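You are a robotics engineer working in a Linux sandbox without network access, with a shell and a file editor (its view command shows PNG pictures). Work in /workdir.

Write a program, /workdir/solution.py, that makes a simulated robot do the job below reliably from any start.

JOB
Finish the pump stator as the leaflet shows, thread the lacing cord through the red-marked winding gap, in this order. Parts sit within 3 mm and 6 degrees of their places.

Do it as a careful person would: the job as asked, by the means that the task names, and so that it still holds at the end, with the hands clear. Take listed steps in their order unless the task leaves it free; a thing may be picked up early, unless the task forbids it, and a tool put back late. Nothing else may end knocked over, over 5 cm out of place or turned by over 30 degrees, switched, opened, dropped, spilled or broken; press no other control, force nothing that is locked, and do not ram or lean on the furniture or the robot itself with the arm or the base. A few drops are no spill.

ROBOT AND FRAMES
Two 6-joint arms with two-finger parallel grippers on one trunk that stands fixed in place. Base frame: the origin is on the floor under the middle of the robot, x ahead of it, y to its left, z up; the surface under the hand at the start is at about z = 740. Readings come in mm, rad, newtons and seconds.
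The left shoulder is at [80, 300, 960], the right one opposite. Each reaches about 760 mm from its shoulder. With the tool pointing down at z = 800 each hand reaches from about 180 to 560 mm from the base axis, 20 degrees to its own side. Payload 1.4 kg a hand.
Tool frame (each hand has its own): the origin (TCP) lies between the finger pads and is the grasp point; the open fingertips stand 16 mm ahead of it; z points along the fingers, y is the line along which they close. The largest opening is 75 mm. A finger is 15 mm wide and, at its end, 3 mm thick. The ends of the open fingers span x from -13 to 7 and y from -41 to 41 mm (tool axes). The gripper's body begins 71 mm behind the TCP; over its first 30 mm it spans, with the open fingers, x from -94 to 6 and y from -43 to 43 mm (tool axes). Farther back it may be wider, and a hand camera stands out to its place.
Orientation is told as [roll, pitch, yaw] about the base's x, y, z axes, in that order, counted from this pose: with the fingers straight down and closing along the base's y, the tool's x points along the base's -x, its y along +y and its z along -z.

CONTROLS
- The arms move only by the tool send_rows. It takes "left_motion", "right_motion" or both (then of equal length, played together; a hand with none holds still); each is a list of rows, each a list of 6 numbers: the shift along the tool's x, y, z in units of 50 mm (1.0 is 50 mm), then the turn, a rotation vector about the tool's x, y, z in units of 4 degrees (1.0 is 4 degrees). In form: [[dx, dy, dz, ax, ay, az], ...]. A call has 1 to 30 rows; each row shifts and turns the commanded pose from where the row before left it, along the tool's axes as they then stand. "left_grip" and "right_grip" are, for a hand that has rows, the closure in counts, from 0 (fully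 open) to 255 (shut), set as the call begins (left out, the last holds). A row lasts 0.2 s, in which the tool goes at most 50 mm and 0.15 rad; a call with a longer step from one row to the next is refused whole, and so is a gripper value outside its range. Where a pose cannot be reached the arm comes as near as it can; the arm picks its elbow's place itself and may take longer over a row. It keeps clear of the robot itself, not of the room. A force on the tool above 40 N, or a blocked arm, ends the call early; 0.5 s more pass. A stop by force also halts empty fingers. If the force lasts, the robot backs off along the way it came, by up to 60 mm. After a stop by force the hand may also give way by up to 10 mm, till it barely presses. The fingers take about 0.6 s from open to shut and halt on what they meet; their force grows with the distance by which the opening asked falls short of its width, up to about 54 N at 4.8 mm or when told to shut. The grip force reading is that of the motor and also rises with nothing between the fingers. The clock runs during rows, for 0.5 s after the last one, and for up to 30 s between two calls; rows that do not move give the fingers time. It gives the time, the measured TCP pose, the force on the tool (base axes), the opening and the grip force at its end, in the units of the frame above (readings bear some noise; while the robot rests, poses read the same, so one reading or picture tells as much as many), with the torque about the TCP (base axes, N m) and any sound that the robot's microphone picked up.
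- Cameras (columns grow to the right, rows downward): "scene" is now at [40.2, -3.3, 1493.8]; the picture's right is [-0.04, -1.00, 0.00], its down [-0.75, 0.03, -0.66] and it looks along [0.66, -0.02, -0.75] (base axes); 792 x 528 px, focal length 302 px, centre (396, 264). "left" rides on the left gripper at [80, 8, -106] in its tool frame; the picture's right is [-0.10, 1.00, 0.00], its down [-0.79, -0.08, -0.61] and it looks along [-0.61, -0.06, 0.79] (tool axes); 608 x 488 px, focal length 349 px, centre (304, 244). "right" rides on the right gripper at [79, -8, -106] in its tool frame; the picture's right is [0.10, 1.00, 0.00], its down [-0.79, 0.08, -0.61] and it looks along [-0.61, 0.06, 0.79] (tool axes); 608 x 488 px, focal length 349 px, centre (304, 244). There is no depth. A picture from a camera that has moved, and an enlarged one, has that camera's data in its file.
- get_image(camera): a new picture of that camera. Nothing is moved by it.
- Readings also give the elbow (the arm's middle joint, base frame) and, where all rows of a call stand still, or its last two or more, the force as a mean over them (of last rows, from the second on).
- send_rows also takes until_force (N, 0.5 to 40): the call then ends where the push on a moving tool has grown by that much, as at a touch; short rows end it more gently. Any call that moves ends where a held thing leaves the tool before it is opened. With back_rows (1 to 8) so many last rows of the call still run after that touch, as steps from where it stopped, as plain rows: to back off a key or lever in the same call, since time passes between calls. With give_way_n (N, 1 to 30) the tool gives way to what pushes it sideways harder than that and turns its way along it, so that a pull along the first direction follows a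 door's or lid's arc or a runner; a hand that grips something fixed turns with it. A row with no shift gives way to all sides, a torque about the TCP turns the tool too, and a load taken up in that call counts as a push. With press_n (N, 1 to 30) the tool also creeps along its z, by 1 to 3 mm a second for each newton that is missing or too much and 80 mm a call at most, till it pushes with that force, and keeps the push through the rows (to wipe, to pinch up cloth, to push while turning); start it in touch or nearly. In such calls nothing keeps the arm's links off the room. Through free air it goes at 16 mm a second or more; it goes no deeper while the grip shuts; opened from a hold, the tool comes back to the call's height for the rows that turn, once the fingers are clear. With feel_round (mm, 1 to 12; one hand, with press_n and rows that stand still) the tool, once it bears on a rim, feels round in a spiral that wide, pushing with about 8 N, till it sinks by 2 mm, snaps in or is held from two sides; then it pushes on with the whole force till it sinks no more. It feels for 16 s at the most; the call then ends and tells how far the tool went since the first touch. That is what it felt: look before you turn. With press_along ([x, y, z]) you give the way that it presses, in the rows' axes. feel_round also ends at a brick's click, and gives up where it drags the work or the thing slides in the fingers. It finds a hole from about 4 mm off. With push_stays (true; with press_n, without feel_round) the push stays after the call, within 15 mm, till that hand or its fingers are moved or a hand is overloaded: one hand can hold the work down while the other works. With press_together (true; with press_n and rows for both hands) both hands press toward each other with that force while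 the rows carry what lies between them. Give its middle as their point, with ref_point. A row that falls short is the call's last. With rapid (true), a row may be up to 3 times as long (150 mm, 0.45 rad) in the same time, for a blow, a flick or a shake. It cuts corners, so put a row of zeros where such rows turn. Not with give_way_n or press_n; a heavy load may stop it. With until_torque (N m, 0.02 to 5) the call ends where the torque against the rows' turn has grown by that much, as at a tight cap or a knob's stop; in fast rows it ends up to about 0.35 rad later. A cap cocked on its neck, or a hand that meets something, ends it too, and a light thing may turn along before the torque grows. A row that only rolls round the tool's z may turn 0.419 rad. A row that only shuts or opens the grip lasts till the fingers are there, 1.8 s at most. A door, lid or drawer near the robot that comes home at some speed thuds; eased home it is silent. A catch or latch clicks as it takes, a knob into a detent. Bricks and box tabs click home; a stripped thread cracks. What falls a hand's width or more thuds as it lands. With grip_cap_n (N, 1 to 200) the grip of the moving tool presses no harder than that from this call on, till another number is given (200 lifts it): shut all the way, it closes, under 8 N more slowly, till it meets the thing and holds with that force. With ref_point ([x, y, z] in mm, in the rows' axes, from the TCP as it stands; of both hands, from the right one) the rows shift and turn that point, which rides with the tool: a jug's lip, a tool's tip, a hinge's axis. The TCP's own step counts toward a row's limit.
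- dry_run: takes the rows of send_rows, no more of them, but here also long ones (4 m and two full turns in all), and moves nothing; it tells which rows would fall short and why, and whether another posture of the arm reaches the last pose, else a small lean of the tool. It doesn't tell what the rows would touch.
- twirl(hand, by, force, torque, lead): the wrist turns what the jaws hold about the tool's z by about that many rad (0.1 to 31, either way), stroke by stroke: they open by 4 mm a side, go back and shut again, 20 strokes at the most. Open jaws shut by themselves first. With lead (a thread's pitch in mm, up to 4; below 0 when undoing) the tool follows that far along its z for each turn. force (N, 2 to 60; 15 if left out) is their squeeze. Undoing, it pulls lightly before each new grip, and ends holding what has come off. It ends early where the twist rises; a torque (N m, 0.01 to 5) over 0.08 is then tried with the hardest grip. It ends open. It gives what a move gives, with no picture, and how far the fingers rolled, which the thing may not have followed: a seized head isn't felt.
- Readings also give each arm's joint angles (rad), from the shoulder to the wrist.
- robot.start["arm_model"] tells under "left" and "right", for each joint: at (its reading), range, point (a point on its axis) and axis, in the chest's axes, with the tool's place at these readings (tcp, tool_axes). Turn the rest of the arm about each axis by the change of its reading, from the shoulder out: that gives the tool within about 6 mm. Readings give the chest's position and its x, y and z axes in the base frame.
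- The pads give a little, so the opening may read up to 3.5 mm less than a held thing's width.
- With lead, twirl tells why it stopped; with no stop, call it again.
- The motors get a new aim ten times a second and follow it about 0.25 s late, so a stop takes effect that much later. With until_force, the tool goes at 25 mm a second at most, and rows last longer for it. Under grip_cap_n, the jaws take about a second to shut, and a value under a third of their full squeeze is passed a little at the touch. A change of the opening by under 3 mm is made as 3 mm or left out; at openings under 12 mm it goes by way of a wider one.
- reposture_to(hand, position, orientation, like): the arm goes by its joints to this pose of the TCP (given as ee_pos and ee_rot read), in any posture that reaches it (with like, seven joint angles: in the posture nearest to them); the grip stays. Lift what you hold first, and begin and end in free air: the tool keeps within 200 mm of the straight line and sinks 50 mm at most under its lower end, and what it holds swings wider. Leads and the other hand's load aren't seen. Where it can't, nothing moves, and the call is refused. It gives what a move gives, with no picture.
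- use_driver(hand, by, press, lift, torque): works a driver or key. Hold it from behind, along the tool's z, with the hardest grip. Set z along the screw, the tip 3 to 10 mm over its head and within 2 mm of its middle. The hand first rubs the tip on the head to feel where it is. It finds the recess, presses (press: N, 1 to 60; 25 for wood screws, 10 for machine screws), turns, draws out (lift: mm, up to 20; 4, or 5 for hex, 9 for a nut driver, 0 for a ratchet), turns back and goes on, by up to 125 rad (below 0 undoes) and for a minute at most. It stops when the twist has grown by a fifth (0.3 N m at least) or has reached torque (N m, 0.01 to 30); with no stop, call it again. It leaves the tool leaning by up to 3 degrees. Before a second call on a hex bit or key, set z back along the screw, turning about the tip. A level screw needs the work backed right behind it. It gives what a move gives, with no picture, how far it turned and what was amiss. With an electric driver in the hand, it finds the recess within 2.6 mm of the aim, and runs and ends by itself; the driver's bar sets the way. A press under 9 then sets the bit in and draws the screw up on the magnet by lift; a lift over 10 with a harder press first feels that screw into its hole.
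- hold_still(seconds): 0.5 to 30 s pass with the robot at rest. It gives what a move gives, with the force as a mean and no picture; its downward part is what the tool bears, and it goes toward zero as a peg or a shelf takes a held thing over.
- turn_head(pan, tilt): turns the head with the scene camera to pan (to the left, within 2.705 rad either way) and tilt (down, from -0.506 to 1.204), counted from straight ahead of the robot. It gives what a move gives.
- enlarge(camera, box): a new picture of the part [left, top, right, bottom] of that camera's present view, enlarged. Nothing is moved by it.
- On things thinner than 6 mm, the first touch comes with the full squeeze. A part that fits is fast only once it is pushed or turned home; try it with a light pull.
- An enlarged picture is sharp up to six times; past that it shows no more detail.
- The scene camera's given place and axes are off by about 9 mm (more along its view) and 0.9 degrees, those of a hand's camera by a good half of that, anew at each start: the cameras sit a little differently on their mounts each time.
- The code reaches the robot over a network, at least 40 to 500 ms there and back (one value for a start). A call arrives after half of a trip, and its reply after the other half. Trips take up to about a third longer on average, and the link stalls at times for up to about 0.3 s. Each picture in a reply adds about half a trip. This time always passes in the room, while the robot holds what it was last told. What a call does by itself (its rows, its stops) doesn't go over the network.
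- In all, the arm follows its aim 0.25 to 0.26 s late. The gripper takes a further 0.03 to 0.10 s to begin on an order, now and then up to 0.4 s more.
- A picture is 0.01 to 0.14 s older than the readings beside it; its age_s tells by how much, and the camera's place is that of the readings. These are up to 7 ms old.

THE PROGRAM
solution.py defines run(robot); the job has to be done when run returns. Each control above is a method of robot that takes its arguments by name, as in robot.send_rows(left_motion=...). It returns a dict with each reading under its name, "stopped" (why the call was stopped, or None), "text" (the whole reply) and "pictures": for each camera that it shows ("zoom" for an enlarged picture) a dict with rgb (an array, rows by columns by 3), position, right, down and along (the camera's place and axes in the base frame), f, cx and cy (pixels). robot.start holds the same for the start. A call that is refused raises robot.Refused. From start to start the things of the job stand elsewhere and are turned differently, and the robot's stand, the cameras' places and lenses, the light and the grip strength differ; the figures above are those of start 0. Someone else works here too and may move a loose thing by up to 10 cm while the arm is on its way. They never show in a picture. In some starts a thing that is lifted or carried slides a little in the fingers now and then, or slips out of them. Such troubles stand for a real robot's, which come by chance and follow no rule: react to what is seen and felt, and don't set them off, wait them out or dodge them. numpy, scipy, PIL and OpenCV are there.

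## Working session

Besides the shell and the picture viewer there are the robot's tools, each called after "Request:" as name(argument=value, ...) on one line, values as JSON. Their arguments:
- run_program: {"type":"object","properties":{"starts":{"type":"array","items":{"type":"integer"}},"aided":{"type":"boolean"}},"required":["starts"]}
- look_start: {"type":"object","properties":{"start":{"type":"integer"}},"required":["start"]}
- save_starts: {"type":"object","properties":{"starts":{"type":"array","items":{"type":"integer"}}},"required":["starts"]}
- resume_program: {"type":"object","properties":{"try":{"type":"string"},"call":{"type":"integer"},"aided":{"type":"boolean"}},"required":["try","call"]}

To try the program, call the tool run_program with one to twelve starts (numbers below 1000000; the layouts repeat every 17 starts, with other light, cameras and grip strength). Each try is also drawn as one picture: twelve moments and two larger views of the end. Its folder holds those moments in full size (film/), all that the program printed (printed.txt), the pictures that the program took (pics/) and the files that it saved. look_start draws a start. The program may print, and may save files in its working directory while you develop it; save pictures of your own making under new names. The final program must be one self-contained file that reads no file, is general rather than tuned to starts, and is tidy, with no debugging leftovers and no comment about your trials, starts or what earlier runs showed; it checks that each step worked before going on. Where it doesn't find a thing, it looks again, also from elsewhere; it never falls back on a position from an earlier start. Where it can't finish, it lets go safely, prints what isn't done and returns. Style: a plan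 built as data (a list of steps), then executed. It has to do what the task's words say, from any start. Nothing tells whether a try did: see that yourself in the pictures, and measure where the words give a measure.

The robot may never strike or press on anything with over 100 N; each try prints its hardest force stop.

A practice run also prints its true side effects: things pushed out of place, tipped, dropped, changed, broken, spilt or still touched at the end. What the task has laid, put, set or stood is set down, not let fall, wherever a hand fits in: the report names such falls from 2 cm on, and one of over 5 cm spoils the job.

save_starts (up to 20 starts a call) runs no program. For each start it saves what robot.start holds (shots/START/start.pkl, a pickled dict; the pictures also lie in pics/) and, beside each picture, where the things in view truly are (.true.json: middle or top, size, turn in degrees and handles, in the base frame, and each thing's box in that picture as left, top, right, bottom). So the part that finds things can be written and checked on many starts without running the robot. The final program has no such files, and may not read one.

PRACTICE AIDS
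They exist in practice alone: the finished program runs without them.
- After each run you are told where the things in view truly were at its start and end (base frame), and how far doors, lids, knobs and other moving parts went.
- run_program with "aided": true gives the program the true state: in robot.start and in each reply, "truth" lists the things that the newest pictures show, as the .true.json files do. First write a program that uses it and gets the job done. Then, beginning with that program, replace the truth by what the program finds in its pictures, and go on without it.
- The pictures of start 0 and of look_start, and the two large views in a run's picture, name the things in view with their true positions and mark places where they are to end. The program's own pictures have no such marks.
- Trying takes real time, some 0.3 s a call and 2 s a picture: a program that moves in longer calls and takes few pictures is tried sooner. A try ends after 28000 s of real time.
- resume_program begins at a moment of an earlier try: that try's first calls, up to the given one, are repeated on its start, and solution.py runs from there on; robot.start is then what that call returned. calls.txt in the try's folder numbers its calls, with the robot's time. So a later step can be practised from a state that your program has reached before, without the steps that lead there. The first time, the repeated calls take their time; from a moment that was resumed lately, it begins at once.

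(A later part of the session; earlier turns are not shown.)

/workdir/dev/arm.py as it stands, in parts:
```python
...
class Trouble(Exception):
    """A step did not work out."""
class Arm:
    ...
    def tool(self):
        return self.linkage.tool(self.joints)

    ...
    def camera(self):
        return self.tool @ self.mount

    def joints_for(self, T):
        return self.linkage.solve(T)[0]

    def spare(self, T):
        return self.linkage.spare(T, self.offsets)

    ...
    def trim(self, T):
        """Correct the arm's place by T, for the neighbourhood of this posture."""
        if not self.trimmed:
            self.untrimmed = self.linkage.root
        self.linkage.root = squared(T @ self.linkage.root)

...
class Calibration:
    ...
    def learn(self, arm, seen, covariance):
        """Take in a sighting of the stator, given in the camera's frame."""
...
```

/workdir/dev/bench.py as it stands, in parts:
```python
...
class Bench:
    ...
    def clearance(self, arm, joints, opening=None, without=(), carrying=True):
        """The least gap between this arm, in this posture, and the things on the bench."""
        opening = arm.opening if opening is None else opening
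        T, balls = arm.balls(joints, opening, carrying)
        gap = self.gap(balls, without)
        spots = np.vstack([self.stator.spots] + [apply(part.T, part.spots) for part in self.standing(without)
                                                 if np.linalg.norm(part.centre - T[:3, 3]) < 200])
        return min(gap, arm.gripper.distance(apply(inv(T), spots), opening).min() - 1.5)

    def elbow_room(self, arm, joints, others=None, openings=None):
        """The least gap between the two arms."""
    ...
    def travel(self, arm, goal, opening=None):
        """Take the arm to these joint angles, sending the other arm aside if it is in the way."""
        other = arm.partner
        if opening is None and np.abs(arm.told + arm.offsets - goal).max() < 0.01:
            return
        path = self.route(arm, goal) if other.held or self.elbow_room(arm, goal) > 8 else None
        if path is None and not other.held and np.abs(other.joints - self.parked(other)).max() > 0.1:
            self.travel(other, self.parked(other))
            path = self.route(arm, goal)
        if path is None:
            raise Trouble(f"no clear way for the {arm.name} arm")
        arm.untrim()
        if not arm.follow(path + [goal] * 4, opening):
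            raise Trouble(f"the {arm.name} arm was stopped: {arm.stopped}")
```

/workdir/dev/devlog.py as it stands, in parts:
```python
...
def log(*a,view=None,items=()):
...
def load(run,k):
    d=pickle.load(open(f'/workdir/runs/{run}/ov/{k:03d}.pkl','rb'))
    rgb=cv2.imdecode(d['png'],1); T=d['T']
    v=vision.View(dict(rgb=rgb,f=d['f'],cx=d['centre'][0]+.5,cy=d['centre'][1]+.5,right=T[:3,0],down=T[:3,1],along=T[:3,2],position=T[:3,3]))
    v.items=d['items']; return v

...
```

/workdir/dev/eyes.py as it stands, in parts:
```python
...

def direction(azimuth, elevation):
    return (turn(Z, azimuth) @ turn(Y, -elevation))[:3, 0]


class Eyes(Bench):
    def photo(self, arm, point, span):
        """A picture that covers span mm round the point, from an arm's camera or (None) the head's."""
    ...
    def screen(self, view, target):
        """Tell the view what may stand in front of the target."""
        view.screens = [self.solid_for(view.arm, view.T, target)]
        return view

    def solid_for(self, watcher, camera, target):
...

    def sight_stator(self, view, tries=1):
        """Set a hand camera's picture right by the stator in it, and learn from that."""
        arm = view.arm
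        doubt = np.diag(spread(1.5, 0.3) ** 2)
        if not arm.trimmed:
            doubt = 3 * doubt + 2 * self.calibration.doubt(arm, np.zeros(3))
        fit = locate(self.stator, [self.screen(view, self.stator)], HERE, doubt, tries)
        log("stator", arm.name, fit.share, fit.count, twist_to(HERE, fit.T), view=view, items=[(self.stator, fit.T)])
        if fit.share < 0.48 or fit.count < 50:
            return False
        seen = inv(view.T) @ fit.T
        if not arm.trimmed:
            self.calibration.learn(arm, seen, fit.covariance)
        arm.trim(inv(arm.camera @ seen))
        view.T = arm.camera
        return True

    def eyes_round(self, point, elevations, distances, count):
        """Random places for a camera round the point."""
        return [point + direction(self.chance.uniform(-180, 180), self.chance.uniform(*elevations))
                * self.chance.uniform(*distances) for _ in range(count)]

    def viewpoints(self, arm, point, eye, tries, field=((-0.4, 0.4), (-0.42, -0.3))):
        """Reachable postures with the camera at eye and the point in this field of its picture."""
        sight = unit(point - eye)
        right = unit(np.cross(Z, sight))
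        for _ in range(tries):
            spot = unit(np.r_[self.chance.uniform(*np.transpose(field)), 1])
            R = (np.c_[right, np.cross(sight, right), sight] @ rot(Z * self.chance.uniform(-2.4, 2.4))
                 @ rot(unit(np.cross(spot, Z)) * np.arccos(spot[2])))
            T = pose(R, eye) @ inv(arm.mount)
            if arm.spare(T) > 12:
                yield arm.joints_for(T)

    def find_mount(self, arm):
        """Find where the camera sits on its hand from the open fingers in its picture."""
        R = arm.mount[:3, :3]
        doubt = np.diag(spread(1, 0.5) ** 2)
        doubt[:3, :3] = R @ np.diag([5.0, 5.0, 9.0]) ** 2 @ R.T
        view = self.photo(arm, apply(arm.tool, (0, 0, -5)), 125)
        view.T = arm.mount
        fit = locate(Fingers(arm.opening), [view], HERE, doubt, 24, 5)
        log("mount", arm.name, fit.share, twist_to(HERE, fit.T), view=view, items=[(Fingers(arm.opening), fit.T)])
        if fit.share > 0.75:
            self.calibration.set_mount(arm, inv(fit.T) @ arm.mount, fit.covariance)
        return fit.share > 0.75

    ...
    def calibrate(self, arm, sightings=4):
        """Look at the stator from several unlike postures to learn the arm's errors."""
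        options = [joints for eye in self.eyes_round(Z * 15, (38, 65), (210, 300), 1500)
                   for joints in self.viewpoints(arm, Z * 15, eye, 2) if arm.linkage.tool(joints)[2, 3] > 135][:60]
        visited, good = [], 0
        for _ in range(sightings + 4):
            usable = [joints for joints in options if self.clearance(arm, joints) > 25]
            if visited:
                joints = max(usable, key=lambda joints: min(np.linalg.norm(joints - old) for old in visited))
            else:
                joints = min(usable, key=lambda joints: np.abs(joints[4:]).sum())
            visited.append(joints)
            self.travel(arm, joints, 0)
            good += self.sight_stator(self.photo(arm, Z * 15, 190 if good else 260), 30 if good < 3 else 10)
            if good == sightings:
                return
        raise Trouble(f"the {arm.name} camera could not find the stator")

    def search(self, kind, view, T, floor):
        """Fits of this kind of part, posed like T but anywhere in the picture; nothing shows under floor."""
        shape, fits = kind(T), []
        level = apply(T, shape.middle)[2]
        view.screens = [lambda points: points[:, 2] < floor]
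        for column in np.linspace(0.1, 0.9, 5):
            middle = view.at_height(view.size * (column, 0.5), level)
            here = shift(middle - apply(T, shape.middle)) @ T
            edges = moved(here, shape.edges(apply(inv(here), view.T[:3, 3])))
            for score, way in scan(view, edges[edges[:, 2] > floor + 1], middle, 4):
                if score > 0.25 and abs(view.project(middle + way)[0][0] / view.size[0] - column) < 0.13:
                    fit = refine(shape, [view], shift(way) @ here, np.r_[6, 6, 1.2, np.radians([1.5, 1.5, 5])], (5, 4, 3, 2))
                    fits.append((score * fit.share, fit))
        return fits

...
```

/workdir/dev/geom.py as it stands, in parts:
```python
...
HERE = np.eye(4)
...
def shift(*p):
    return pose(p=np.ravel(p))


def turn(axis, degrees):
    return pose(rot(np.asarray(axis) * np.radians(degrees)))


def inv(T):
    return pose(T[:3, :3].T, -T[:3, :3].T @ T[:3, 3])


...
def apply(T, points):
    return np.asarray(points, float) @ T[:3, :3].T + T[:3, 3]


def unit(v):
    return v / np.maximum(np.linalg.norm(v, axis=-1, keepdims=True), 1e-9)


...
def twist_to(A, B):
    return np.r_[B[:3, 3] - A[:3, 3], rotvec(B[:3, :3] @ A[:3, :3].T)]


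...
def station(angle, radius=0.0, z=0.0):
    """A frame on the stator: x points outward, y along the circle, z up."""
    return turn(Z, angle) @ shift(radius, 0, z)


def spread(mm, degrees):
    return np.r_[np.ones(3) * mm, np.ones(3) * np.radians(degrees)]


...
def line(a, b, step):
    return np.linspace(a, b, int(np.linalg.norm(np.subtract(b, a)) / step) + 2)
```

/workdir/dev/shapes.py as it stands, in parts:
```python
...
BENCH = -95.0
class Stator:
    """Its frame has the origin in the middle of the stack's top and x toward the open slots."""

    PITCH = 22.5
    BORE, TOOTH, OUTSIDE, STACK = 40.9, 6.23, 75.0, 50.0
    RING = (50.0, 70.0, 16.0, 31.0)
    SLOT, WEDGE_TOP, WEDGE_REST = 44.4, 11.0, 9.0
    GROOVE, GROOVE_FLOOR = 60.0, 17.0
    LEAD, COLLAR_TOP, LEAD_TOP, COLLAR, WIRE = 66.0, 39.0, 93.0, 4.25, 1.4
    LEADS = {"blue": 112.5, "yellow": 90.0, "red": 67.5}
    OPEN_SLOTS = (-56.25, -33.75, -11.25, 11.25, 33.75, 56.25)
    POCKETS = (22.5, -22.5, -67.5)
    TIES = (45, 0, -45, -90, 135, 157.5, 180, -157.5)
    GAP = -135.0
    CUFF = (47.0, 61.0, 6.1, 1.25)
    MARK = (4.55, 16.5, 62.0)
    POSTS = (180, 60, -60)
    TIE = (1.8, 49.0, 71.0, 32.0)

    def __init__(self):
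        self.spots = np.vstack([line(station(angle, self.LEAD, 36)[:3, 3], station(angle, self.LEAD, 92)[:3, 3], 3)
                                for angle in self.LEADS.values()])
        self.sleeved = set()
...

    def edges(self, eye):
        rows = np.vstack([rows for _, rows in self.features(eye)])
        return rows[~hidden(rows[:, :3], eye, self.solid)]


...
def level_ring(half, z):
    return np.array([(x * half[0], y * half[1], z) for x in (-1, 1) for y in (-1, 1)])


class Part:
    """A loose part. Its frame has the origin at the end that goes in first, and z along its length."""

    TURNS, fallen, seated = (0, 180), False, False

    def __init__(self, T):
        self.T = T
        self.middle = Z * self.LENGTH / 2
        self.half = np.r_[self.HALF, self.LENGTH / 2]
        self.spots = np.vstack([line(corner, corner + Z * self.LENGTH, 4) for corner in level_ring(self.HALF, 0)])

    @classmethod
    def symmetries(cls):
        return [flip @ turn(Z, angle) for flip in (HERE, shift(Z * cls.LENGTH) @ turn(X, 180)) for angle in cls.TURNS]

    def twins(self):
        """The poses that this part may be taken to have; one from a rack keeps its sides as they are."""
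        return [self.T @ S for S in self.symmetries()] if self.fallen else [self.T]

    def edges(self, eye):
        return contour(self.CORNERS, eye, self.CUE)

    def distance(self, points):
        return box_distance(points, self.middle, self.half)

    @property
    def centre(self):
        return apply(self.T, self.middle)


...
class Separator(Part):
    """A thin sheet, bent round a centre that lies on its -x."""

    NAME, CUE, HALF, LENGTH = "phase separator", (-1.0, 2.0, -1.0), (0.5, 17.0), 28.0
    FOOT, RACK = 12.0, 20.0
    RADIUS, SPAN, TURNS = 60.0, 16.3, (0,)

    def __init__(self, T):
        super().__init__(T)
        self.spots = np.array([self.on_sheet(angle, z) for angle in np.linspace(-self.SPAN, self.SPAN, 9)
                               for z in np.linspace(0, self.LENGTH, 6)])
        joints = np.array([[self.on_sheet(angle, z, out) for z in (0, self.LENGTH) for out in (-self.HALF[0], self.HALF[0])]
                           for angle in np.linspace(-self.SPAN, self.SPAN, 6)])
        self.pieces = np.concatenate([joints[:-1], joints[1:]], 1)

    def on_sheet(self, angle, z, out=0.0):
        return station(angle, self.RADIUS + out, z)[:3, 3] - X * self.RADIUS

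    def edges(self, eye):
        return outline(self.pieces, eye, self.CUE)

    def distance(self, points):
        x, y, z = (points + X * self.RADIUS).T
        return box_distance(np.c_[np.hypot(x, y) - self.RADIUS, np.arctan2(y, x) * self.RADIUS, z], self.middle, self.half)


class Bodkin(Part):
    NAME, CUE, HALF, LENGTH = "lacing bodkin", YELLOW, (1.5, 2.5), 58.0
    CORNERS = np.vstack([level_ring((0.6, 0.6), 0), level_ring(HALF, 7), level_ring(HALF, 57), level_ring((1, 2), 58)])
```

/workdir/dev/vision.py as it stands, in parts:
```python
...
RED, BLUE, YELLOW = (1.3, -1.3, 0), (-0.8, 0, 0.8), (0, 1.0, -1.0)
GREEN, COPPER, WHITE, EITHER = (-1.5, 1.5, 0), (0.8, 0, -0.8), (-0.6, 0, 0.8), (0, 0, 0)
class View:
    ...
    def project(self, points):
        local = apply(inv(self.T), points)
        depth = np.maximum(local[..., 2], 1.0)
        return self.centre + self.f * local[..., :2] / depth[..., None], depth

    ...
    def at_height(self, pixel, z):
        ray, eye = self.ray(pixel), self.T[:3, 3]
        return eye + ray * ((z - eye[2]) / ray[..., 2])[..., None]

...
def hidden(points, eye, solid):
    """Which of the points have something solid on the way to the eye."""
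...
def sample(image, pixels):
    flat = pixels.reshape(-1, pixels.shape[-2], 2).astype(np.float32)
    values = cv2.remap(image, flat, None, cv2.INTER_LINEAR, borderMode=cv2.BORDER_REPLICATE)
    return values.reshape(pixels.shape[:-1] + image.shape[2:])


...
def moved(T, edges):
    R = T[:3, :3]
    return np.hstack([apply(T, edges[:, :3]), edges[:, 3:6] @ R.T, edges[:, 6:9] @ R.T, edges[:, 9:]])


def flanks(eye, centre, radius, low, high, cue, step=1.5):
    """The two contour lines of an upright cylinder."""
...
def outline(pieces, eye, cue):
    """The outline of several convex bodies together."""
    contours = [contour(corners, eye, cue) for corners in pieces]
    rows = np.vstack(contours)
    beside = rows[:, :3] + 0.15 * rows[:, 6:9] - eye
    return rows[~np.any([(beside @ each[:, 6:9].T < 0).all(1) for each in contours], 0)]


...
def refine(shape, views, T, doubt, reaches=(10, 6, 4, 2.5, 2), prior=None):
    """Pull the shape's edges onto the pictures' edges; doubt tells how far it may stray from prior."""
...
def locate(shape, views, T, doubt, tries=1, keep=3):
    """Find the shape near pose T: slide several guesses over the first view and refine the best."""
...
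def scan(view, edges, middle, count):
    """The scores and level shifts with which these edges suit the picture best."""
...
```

View /tmp/s.png

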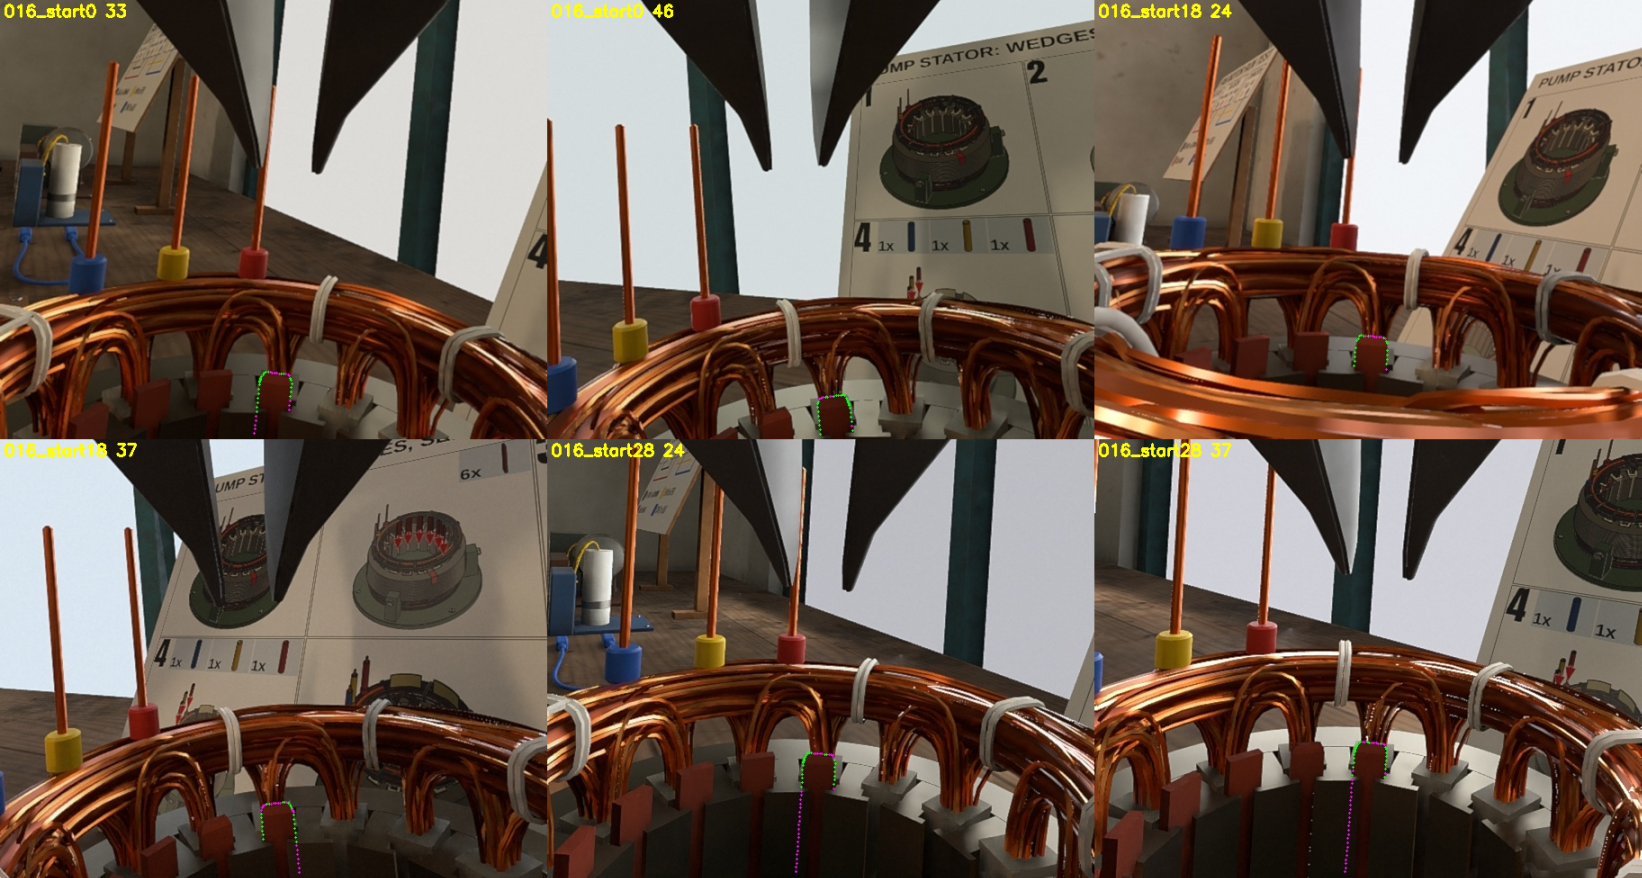

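```bash
cd /workdir/dev; cat > /tmp/b.py <<'E'
import devlog
devlog.STATE['offline']=True
from work import *
np.set_printoptions(precision=2,suppress=True,linewidth=250)
for run,k,a in (('016_start0',33,56.25),('016_start0',46,33.75),('016_start18',24,56.25),('016_start18',37,33.75),('016_start28',24,56.25),('016_start28',37,33.75)):
    v=devlog.load(run,k)
    for ang in (a,a-22.5):
        zs=np.arange(2,22,2.0)
        pts=apply(station(ang,42.9),[[(0,y,z+dz) for y in np.linspace(-3,3,9) for dz in (-.5,.5)] for z in zs])
        c=np.log(sample(v.plain,v.project(pts)[0])+6)
        print(run,k,ang,'rgb',np.exp(c[1].mean(0)).round()-6)
        print('   r-g',(c[...,0]-c[...,1]).mean(1),' g-b',(c[...,1]-c[...,2]).mean(1),' sd',c.std(1).mean(-1))
E
./py /tmp/b.py
```

```text
016_start0 33 56.25 rgb [65. 19.  7.]
   r-g [1.06 1.05 1.05 0.96 0.89 1.03 1.08 1.09 1.09 1.03]  g-b [0.65 0.67 0.67 0.56 0.63 0.81 0.81 0.8  0.77 0.66]  sd [0.04 0.04 0.03 0.03 0.31 0.5  0.48 0.44 0.51 0.55]
016_start0 33 33.75 rgb [79. 67. 51.]
   r-g [0.18 0.15 0.3  0.5  0.44 0.48 0.44 0.47 0.53 0.6 ]  g-b [0.28 0.26 0.35 0.5  0.49 0.52 0.52 0.65 0.64 0.65]  sd [0.08 0.1  0.41 0.62 0.63 0.77 0.69 0.49 0.41 0.56]
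016_start0 46 33.75 rgb [53. 16.  6.]
   r-g [1.01 0.98 0.97 0.88 0.64 0.52 0.63 0.7  0.75 0.72]  g-b [0.57 0.58 0.59 0.52 0.39 0.39 0.55 0.76 0.69 0.76]  sd [0.09 0.07 0.09 0.2  0.57 0.84 0.75 0.56 0.41 0.49]
016_start0 46 11.25 rgb [66. 59. 46.]
   r-g [0.2  0.1  0.68 0.89 0.91 1.   1.02 1.03 1.06 1.13]  g-b [0.3  0.23 0.78 1.09 0.97 0.86 0.74 0.72 0.66 0.59]  sd [0.09 0.14 0.47 0.44 0.45 0.39 0.41 0.36 0.32 0.4 ]
016_start18 24 56.25 rgb [72. 23.  9.]
   r-g [1.01 1.   1.01 0.95 0.97 1.06 1.14 1.09 1.03 1.09]  g-b [0.63 0.63 0.64 0.51 0.69 0.84 0.8  0.83 0.78 0.83]  sd [0.05 0.03 0.03 0.02 0.5  0.6  0.49 0.48 0.5  0.45]
016_start18 24 33.75 rgb [101.  74.  53.]
   r-g [0.2  0.3  0.51 0.49 0.53 0.5  0.5  0.55 0.63 1.  ]  g-b [0.26 0.29 0.4  0.33 0.46 0.48 0.61 0.56 0.58 0.79]  sd [0.07 0.43 0.77 0.85 0.83 0.66 0.68 0.78 0.9  0.4 ]
016_start18 37 33.75 rgb [64. 19.  8.]
   r-g [1.03 1.02 1.02 0.93 0.87 0.83 0.9  0.81 0.82 0.73]  g-b [0.59 0.6  0.58 0.47 0.47 0.7  0.71 0.77 0.78 0.67]  sd [0.08 0.06 0.05 0.04 0.32 0.45 0.58 0.5  0.45 0.44]
016_start18 37 11.25 rgb [58. 51. 40.]
   r-g [0.19 0.13 0.64 0.85 0.85 0.94 0.99 1.1  1.05 1.12]  g-b [0.23 0.2  0.53 0.77 0.78 0.75 0.72 0.69 0.76 0.72]  sd [0.1  0.13 0.54 0.6  0.53 0.43 0.46 0.4  0.35 0.37]
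016_start28 24 56.25 rgb [54. 17.  8.]
   r-g [0.95 0.94 0.95 0.9  0.88 0.95 1.09 1.16 0.96 0.96]  g-b [0.52 0.53 0.54 0.47 0.56 0.89 0.82 0.95 0.84 0.73]  sd [0.04 0.04 0.04 0.04 0.52 0.61 0.5  0.48 0.59 0.7 ]
016_start28 24 33.75 rgb [75. 68. 57.]
   r-g [0.11 0.09 0.29 0.38 0.36 0.37 0.41 0.45 0.54 0.63]  g-b [0.21 0.16 0.29 0.4  0.35 0.26 0.38 0.54 0.47 0.44]  sd [0.07 0.18 0.62 0.79 0.9  0.95 0.94 0.59 0.64 0.82]
016_start28 37 33.75 rgb [64. 21. 10.]
   r-g [0.97 0.97 0.98 0.91 0.82 0.69 0.7  0.71 0.64 0.8 ]  g-b [0.55 0.54 0.56 0.46 0.34 0.49 0.62 0.74 0.63 0.6 ]  sd [0.04 0.04 0.04 0.03 0.77 0.83 0.57 0.51 0.71 0.64]
016_start28 37 11.25 rgb [86. 79. 67.]
   r-g [0.15 0.09 0.35 0.5  0.58 0.67 0.75 0.99 1.14 1.2 ]  g-b [0.2  0.15 0.28 0.43 0.42 0.49 0.5  0.58 0.66 0.84]  sd [0.07 0.29 0.68 0.88 1.07 1.12 1.16 0.89 0.58 0.37]
```

```bash
cd /workdir/dev; mkdir -p bak/017 && cp geom.py vision.py shapes.py body.py arm.py bench.py eyes.py grips.py work.py bak/017/
python3 - <<'E'
s=open('shapes.py').read()
s=s.replace("GROOVE, GROOVE_FLOOR = 60.0, 17.0","GROOVE, GROOVE_FLOOR, GROOVE_PLAY = 60.0, 18.5, 1.25")
s=s.replace("    GAP = -135.0\n","    GAP, KNOT = -135.0, (-63.0, -33.0, 24.0)\n")
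s=s.replace('''    TURNS, fallen, seated = (0, 180), False, False

    def __init__(self, T):
        self.T = T
''','''    TURNS, CORD, seated = (0, 180), np.inf, False

    def __init__(self, T, racked=False):
        self.T, self.racked = T, racked
''')
s=s.replace("return [self.T @ S for S in self.symmetries()] if self.fallen else [self.T]","return [self.T] if self.racked else [self.T @ S for S in self.symmetries()]")
s=s.replace('''    def __init__(self, T):
        super().__init__(T)
        self.spots = np.array([self.on_sheet''','''    def __init__(self, T, racked=False):
        super().__init__(T, racked)
        self.spots = np.array([self.on_sheet''')
s=s.replace('''    @property
    def centre(self):
        return apply(self.T, self.middle)
''','''    @classmethod
    def lying(cls, roll=0):
        """Its pose when it lies level with its middle at the origin and its leading end toward x."""
        return turn(Y, -90) @ turn(Z, roll) @ shift(-Z * cls.LENGTH / 2)

    @property
    def centre(self):
        return apply(self.T, self.middle)

    def spine(self, low, high):
        return line(Z * low, Z * high, 3)
''')
s=s.replace('''    def edges(self, eye):
        return outline(self.pieces, eye, self.CUE)
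''','''    def spine(self, low, high):
        return self.spots[(self.spots[:, 2] >= low) & (self.spots[:, 2] <= high)]

    def edges(self, eye):
        return outline(self.pieces, eye, self.CUE)
''')
old=s[s.index("class Bodkin(Part):"):]
new='''class Bodkin(Part):
    """Its point leads; the cord leaves its other end and reaches CORD mm from the knot on the stator."""

    NAME, CUE, HALF, LENGTH, CORD = "lacing bodkin", YELLOW, (1.5, 2.5), 58.0, 270.0
    CORNERS = np.vstack([level_ring((0.6, 0.6), 0), level_ring(HALF, 6), level_ring(HALF, 58)])

    @classmethod
    def symmetries(cls):
        return [turn(Z, angle) for angle in cls.TURNS]

    def twins(self):
        return [self.T]

    def edges(self, eye):
        return np.vstack([super().edges(eye), flanks(eye, np.zeros(3), 1.2, self.LENGTH + 1, self.LENGTH + 6, WHITE, 0.7)])
'''
s=s.replace(old,new)
open('shapes.py','w').write(s)

s=open('bench.py').read()
s=s.replace('''        gap = self.gap(balls, without)
''','''        gap = self.gap(balls, without)
        if arm.held and carrying:
            gap = min(gap, arm.held.CORD - np.linalg.norm(apply(T @ arm.in_hand, Z * arm.held.LENGTH) - Stator.KNOT))
''')
s=s.replace("self.elbow_room(arm, goal) > 8 else None","self.elbow_room(arm, goal) > 30 else None")
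open('bench.py','w').write(s)

s=open('eyes.py').read()
s=s.replace('''def direction(azimuth, elevation):
    return (turn(Z, azimuth) @ turn(Y, -elevation))[:3, 0]


''','')
old=s[s.index("    def sight_stator("):s.index("    def find_mount(")]
new='''    def sight_stator(self, view, tries=1):
        """Set a hand camera's picture right by the stator in it, and learn from that. Gives the fit's covariance."""
        arm = view.arm
        doubt = np.diag(spread(1.5, 0.3) ** 2)
        if not arm.trimmed:
            doubt = 3 * doubt + 2 * self.calibration.doubt(arm, np.zeros(3))
        fit = locate(self.stator, [self.screen(view, self.stator)], HERE, doubt, tries)
        log("stator", arm.name, fit.share, fit.count, twist_to(HERE, fit.T), view=view, items=[(self.stator, fit.T)])
        if fit.count < 20 or fit.share < np.interp(fit.count, (20, 60, 120), (0.8, 0.5, 0.4)):
            return None
        seen = inv(view.T) @ fit.T
        if not arm.trimmed and fit.count > 60:
            self.calibration.learn(arm, seen, fit.covariance)
        arm.trim(inv(arm.camera @ seen))
        view.T = arm.camera
        return fit.covariance

    def vantages(self, arm, point, elevations, distances, count=8000):
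        """Camera poses and their joint angles, drawn at random, that show the point clear of the arm's own fingers."""
        def draw(*spans):
            return self.chance.uniform(*np.transpose(spans), (count, len(spans)))

        looks = Rotation.from_euler("ZYZ", draw((-180, 180), np.add(elevations, 90), (-180, 180)), degrees=True)
        cameras = np.tile(HERE, (count, 1, 1))
        cameras[:, :3, :3] = (looks * Rotation.from_euler("XY", draw((-22, -17), (-22, 22)), degrees=True)).as_matrix()
        cameras[:, :3, 3] = point - looks.apply(Z) * draw(distances)
        cameras = cameras[arm.spare(cameras @ inv(arm.mount)) > 12]
        return cameras, arm.joints_for(cameras @ inv(arm.mount))

    def shown(self, arm, camera, points, target):
        """The share of the points that this arm's camera would see from there."""
        local = apply(inv(camera), points)
        framed = (np.abs(local[:, :2]) < local[:, 2:] * arm.lens[1] / arm.lens[0] / 2.2).all(1)
        return (framed & ~hidden(points, camera[:3, 3], self.solid_for(arm, camera, target))).mean()

    def vantage(self, arm, points, target, cost, elevations, distances, others=()):
        """A cheap posture that shows the points and keeps clear of the other arm in these postures."""
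        cameras, postures = self.vantages(arm, points.mean(0), elevations, distances)
        options = []
        for k in np.argsort(cost(unit(points.mean(0) - cameras[:, :3, 3]), postures))[:120]:
            if self.clearance(arm, postures[k], 25) > 18 and all(self.elbow_room(arm, postures[k], other) > 35 for other in others):
                options.append((self.shown(arm, cameras[k], points, target) - len(options) / 200, k))
                if options[-1][0] > 0.85 or len(options) > 40:
                    break
        if not options:
            raise Trouble(f"the {arm.name} camera has no place to look from")
        log("vantage", arm.name, max(options)[0], len(options), cameras[max(options)[1]][:3, 3] - points.mean(0))
        return postures[max(options)[1]]

'''
s=s.replace(old,new)
s=s.replace('''        options = [joints for eye in self.eyes_round(Z * 15, (38, 65), (210, 300), 1500)
                   for joints in self.viewpoints(arm, Z * 15, eye, 2) if arm.linkage.tool(joints)[2, 3] > 135][:60]
''','''        options = [joints for joints in self.vantages(arm, Z * 15, (38, 65), (210, 300))[1]
                   if arm.linkage.tool(joints)[2, 3] > 135][:60]
''')
s=s.replace("good += self.sight_stator(self.photo(arm, Z * 15, 190 if good else 260), 30 if good < 3 else 10)","good += self.sight_stator(self.photo(arm, Z * 15, 190 if good else 260), 30 if good < 3 else 10) is not None")
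old=s[s.index("    def search("):]
new='''    def search(self, kind, view, poses, floor, keep=12):
        """Rated fits of this kind of part, posed like one of these but anywhere in the picture; nothing shows under floor."""
        shape, guesses = kind(HERE), []
        view.screens = [lambda points: points[:, 2] < floor]
        for T, column in itertools.product(poses, np.linspace(0.1, 0.9, 5)):
            centre = apply(T, shape.middle)
            middle = view.at_height(view.size * (column, 0.5), centre[2])
            here = shift(middle - centre) @ T
            edges = moved(here, shape.edges(apply(inv(here), view.T[:3, 3])))
            edges = edges[(edges[:, 2] > floor + 1) & (edges[:, 9:] == kind.CUE).all(1)]
            guesses += [(score, shift(way) @ here) for score, way in scan(view, edges, middle, 4)
                        if score > 0.25 and abs(view.project(middle + way)[0][0] / view.size[0] - column) < 0.13]
        fits = [(score, refine(shape, [view], T, np.r_[6, 6, 1.2, np.radians([1.5, 1.5, 5])], (5, 4, 3, 2)))
                for score, T in sorted(guesses, key=lambda guess: -guess[0])[:keep]]
        return [(score * fit.share, fit) for score, fit in fits]

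    def survey(self, wanted):
        """Find the parts that stand in their racks; wanted tells how many there are of each kind."""
        sightings = {kind: [] for kind in wanted}
        for point in [(-60, y, BENCH + 30) for y in (235, -230, -430)]:
            view = self.photo(None, point, 240)
            for kind in wanted:
                sightings[kind] += self.search(kind, view, [shift(0, 0, BENCH + kind.FOOT)], BENCH + kind.RACK, 20)
        for kind, count in wanted.items():
            log(kind.NAME, [(round(m, 2), fit.T[:3, 3].round(1)) for m, fit in sorted(sightings[kind], key=lambda s: -s[0])][:10])
            found = []
            for merit, fit in sorted(sightings[kind], key=lambda sighting: -sighting[0]):
                place = fit.T[:3, 3]
                if np.hypot(*place[:2]) > 100 and all(np.hypot(*(place - part.T[:3, 3])[:2]) > 20 for part in self.parts + found):
                    found.append(kind(fit.T, racked=True))
            if issubclass(kind, RedSleeve):
                others = [part.centre for part in self.parts if isinstance(part, Sleeve)]
                found.sort(key=lambda part: np.linalg.norm(part.centre - np.mean(others, 0)) > 90)
            self.parts += found[:count]
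        self.racks = [(np.r_[part.T[:2, 3], BENCH + part.RACK / 2], np.array([25, 28, part.RACK / 2])) for part in self.parts]
        first = max((part.T[:3, 3] * (1, 1, 0) for part in self.parts if isinstance(part, Separator)), key=lambda place: place[1])
        self.racks += [(first + middle + Z * BENCH, np.array(half)) for middle, half in Separator.RACK_END]

    def find_bodkin(self, point):
        view = self.photo(None, point, 240)
        poses = [shift(Z * (BENCH + 10)) @ turn(Z, yaw) @ Bodkin.lying() for yaw in range(0, 360, 6)]
        fits = self.search(Bodkin, view, poses, BENCH)
        merit, fit = max(fits, key=lambda rated: rated[0] * rated[1].merit, default=(0, None))
        log("bodkin", [(round(m, 2), round(f.merit, 2), apply(f.T, Z * 29).round(), f.T[:3, 2].round(2)) for m, f in fits[:5]],
            view=view, items=[(Bodkin(HERE), fit.T)] if fit else [])
        return fit.T if merit > 0.2 else None
'''
s=s.replace(old,new)
open('eyes.py','w').write(s)
s=open('shapes.py').read()
s=s.replace('''    RADIUS, SPAN, TURNS = 60.0, 16.3, (0,)
''','''    RADIUS, SPAN, TURNS = 60.0, 16.3, (0,)
    # Their rack goes on in a plate with the bodkin's two rests: middles, from the last separator, and half sizes.
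    RACK_END = (((-1, 32, 10), (25, 8, 10)), ((-1, 84, 2), (15, 45, 2)), ((-1, 78, 7), (12, 3, 7)), ((-1, 118, 7), (12, 3, 7)))
''')
open('shapes.py','w').write(s)
E
cat > /tmp/b.py <<'E'
import devlog,pickle,glob,json,time
devlog.STATE['offline']=True
from work import *
from sheet import sheet
ims=[]
for run,c in (('016_start0',30),('016_start18',30),('016_start28',29),('017_start24',29)):
    b=pickle.load(open(f'/workdir/runs/{run}/cp/{c}.pkl','rb'))
    j=json.load(open(f'/workdir/runs/{run}/pics/009_zoom.json'))
    if run=='016_start0': print(j)
    rgb=cv2.imread(f'/workdir/runs/{run}/pics/009_zoom.png')[:,:,::-1].copy()
    pickle.dump((rgb,j,b.head,[(p.NAME,p.T) for p in b.parts]),open(f'/tmp/{run}.pkl','wb'))
E
./py /tmp/b.py
```

```text
{'position': [40.2, -3.3, 1493.8], 'right': [-0.0375, -0.9993, 0.0], 'down': [-0.7544, 0.0283, -0.6558], 'along': [0.6554, -0.0246, -0.7549], 'f': 1815.0, 'cx': 87.0, 'cy': 49.8, 'age_s': 0.033}
```

```bash
cd /workdir; ls; ls dev; wc -l dev/*.py
```

```text
dev
pics
runs
shots
solution.py
start0
__pycache__
arm.py
ba.py
bak
bench.py
body.py
calfit.py
calmodel.py
dbg.py
devlog.py
e1.py
e10.py
e2.py
e3.py
e4.py
e5.py
e6.py
e7.py
e8.py
e9.py
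eyes.py
feas.py
feas2.py
fing.py
geom.py
grips.py
kin.py
off.py
old_grips.py
old_work.py
ov.py
py
reach.py
resid.py
shapes.py
sheet.py
vision.py
work.py
xl.py
   200 dev/arm.py
    41 dev/ba.py
   106 dev/bench.py
   112 dev/body.py
    19 dev/calfit.py
    43 dev/calmodel.py
    14 dev/dbg.py
    75 dev/devlog.py
    19 dev/e1.py
    11 dev/e10.py
    23 dev/e2.py
    23 dev/e3.py
    26 dev/e4.py
    35 dev/e5.py
    37 dev/e6.py
    29 dev/e7.py
    57 dev/e8.py
    41 dev/e9.py
   192 dev/eyes.py
    35 dev/feas.py
    26 dev/feas2.py
    28 dev/fing.py
   111 dev/geom.py
   205 dev/grips.py
    40 dev/kin.py
    34 dev/off.py
    38 dev/old_grips.py
    74 dev/old_work.py
     4 dev/ov.py
    37 dev/reach.py
    29 dev/resid.py
   252 dev/shapes.py
    17 dev/sheet.py
   283 dev/vision.py
   185 dev/work.py
    56 dev/xl.py
  2557 total
```

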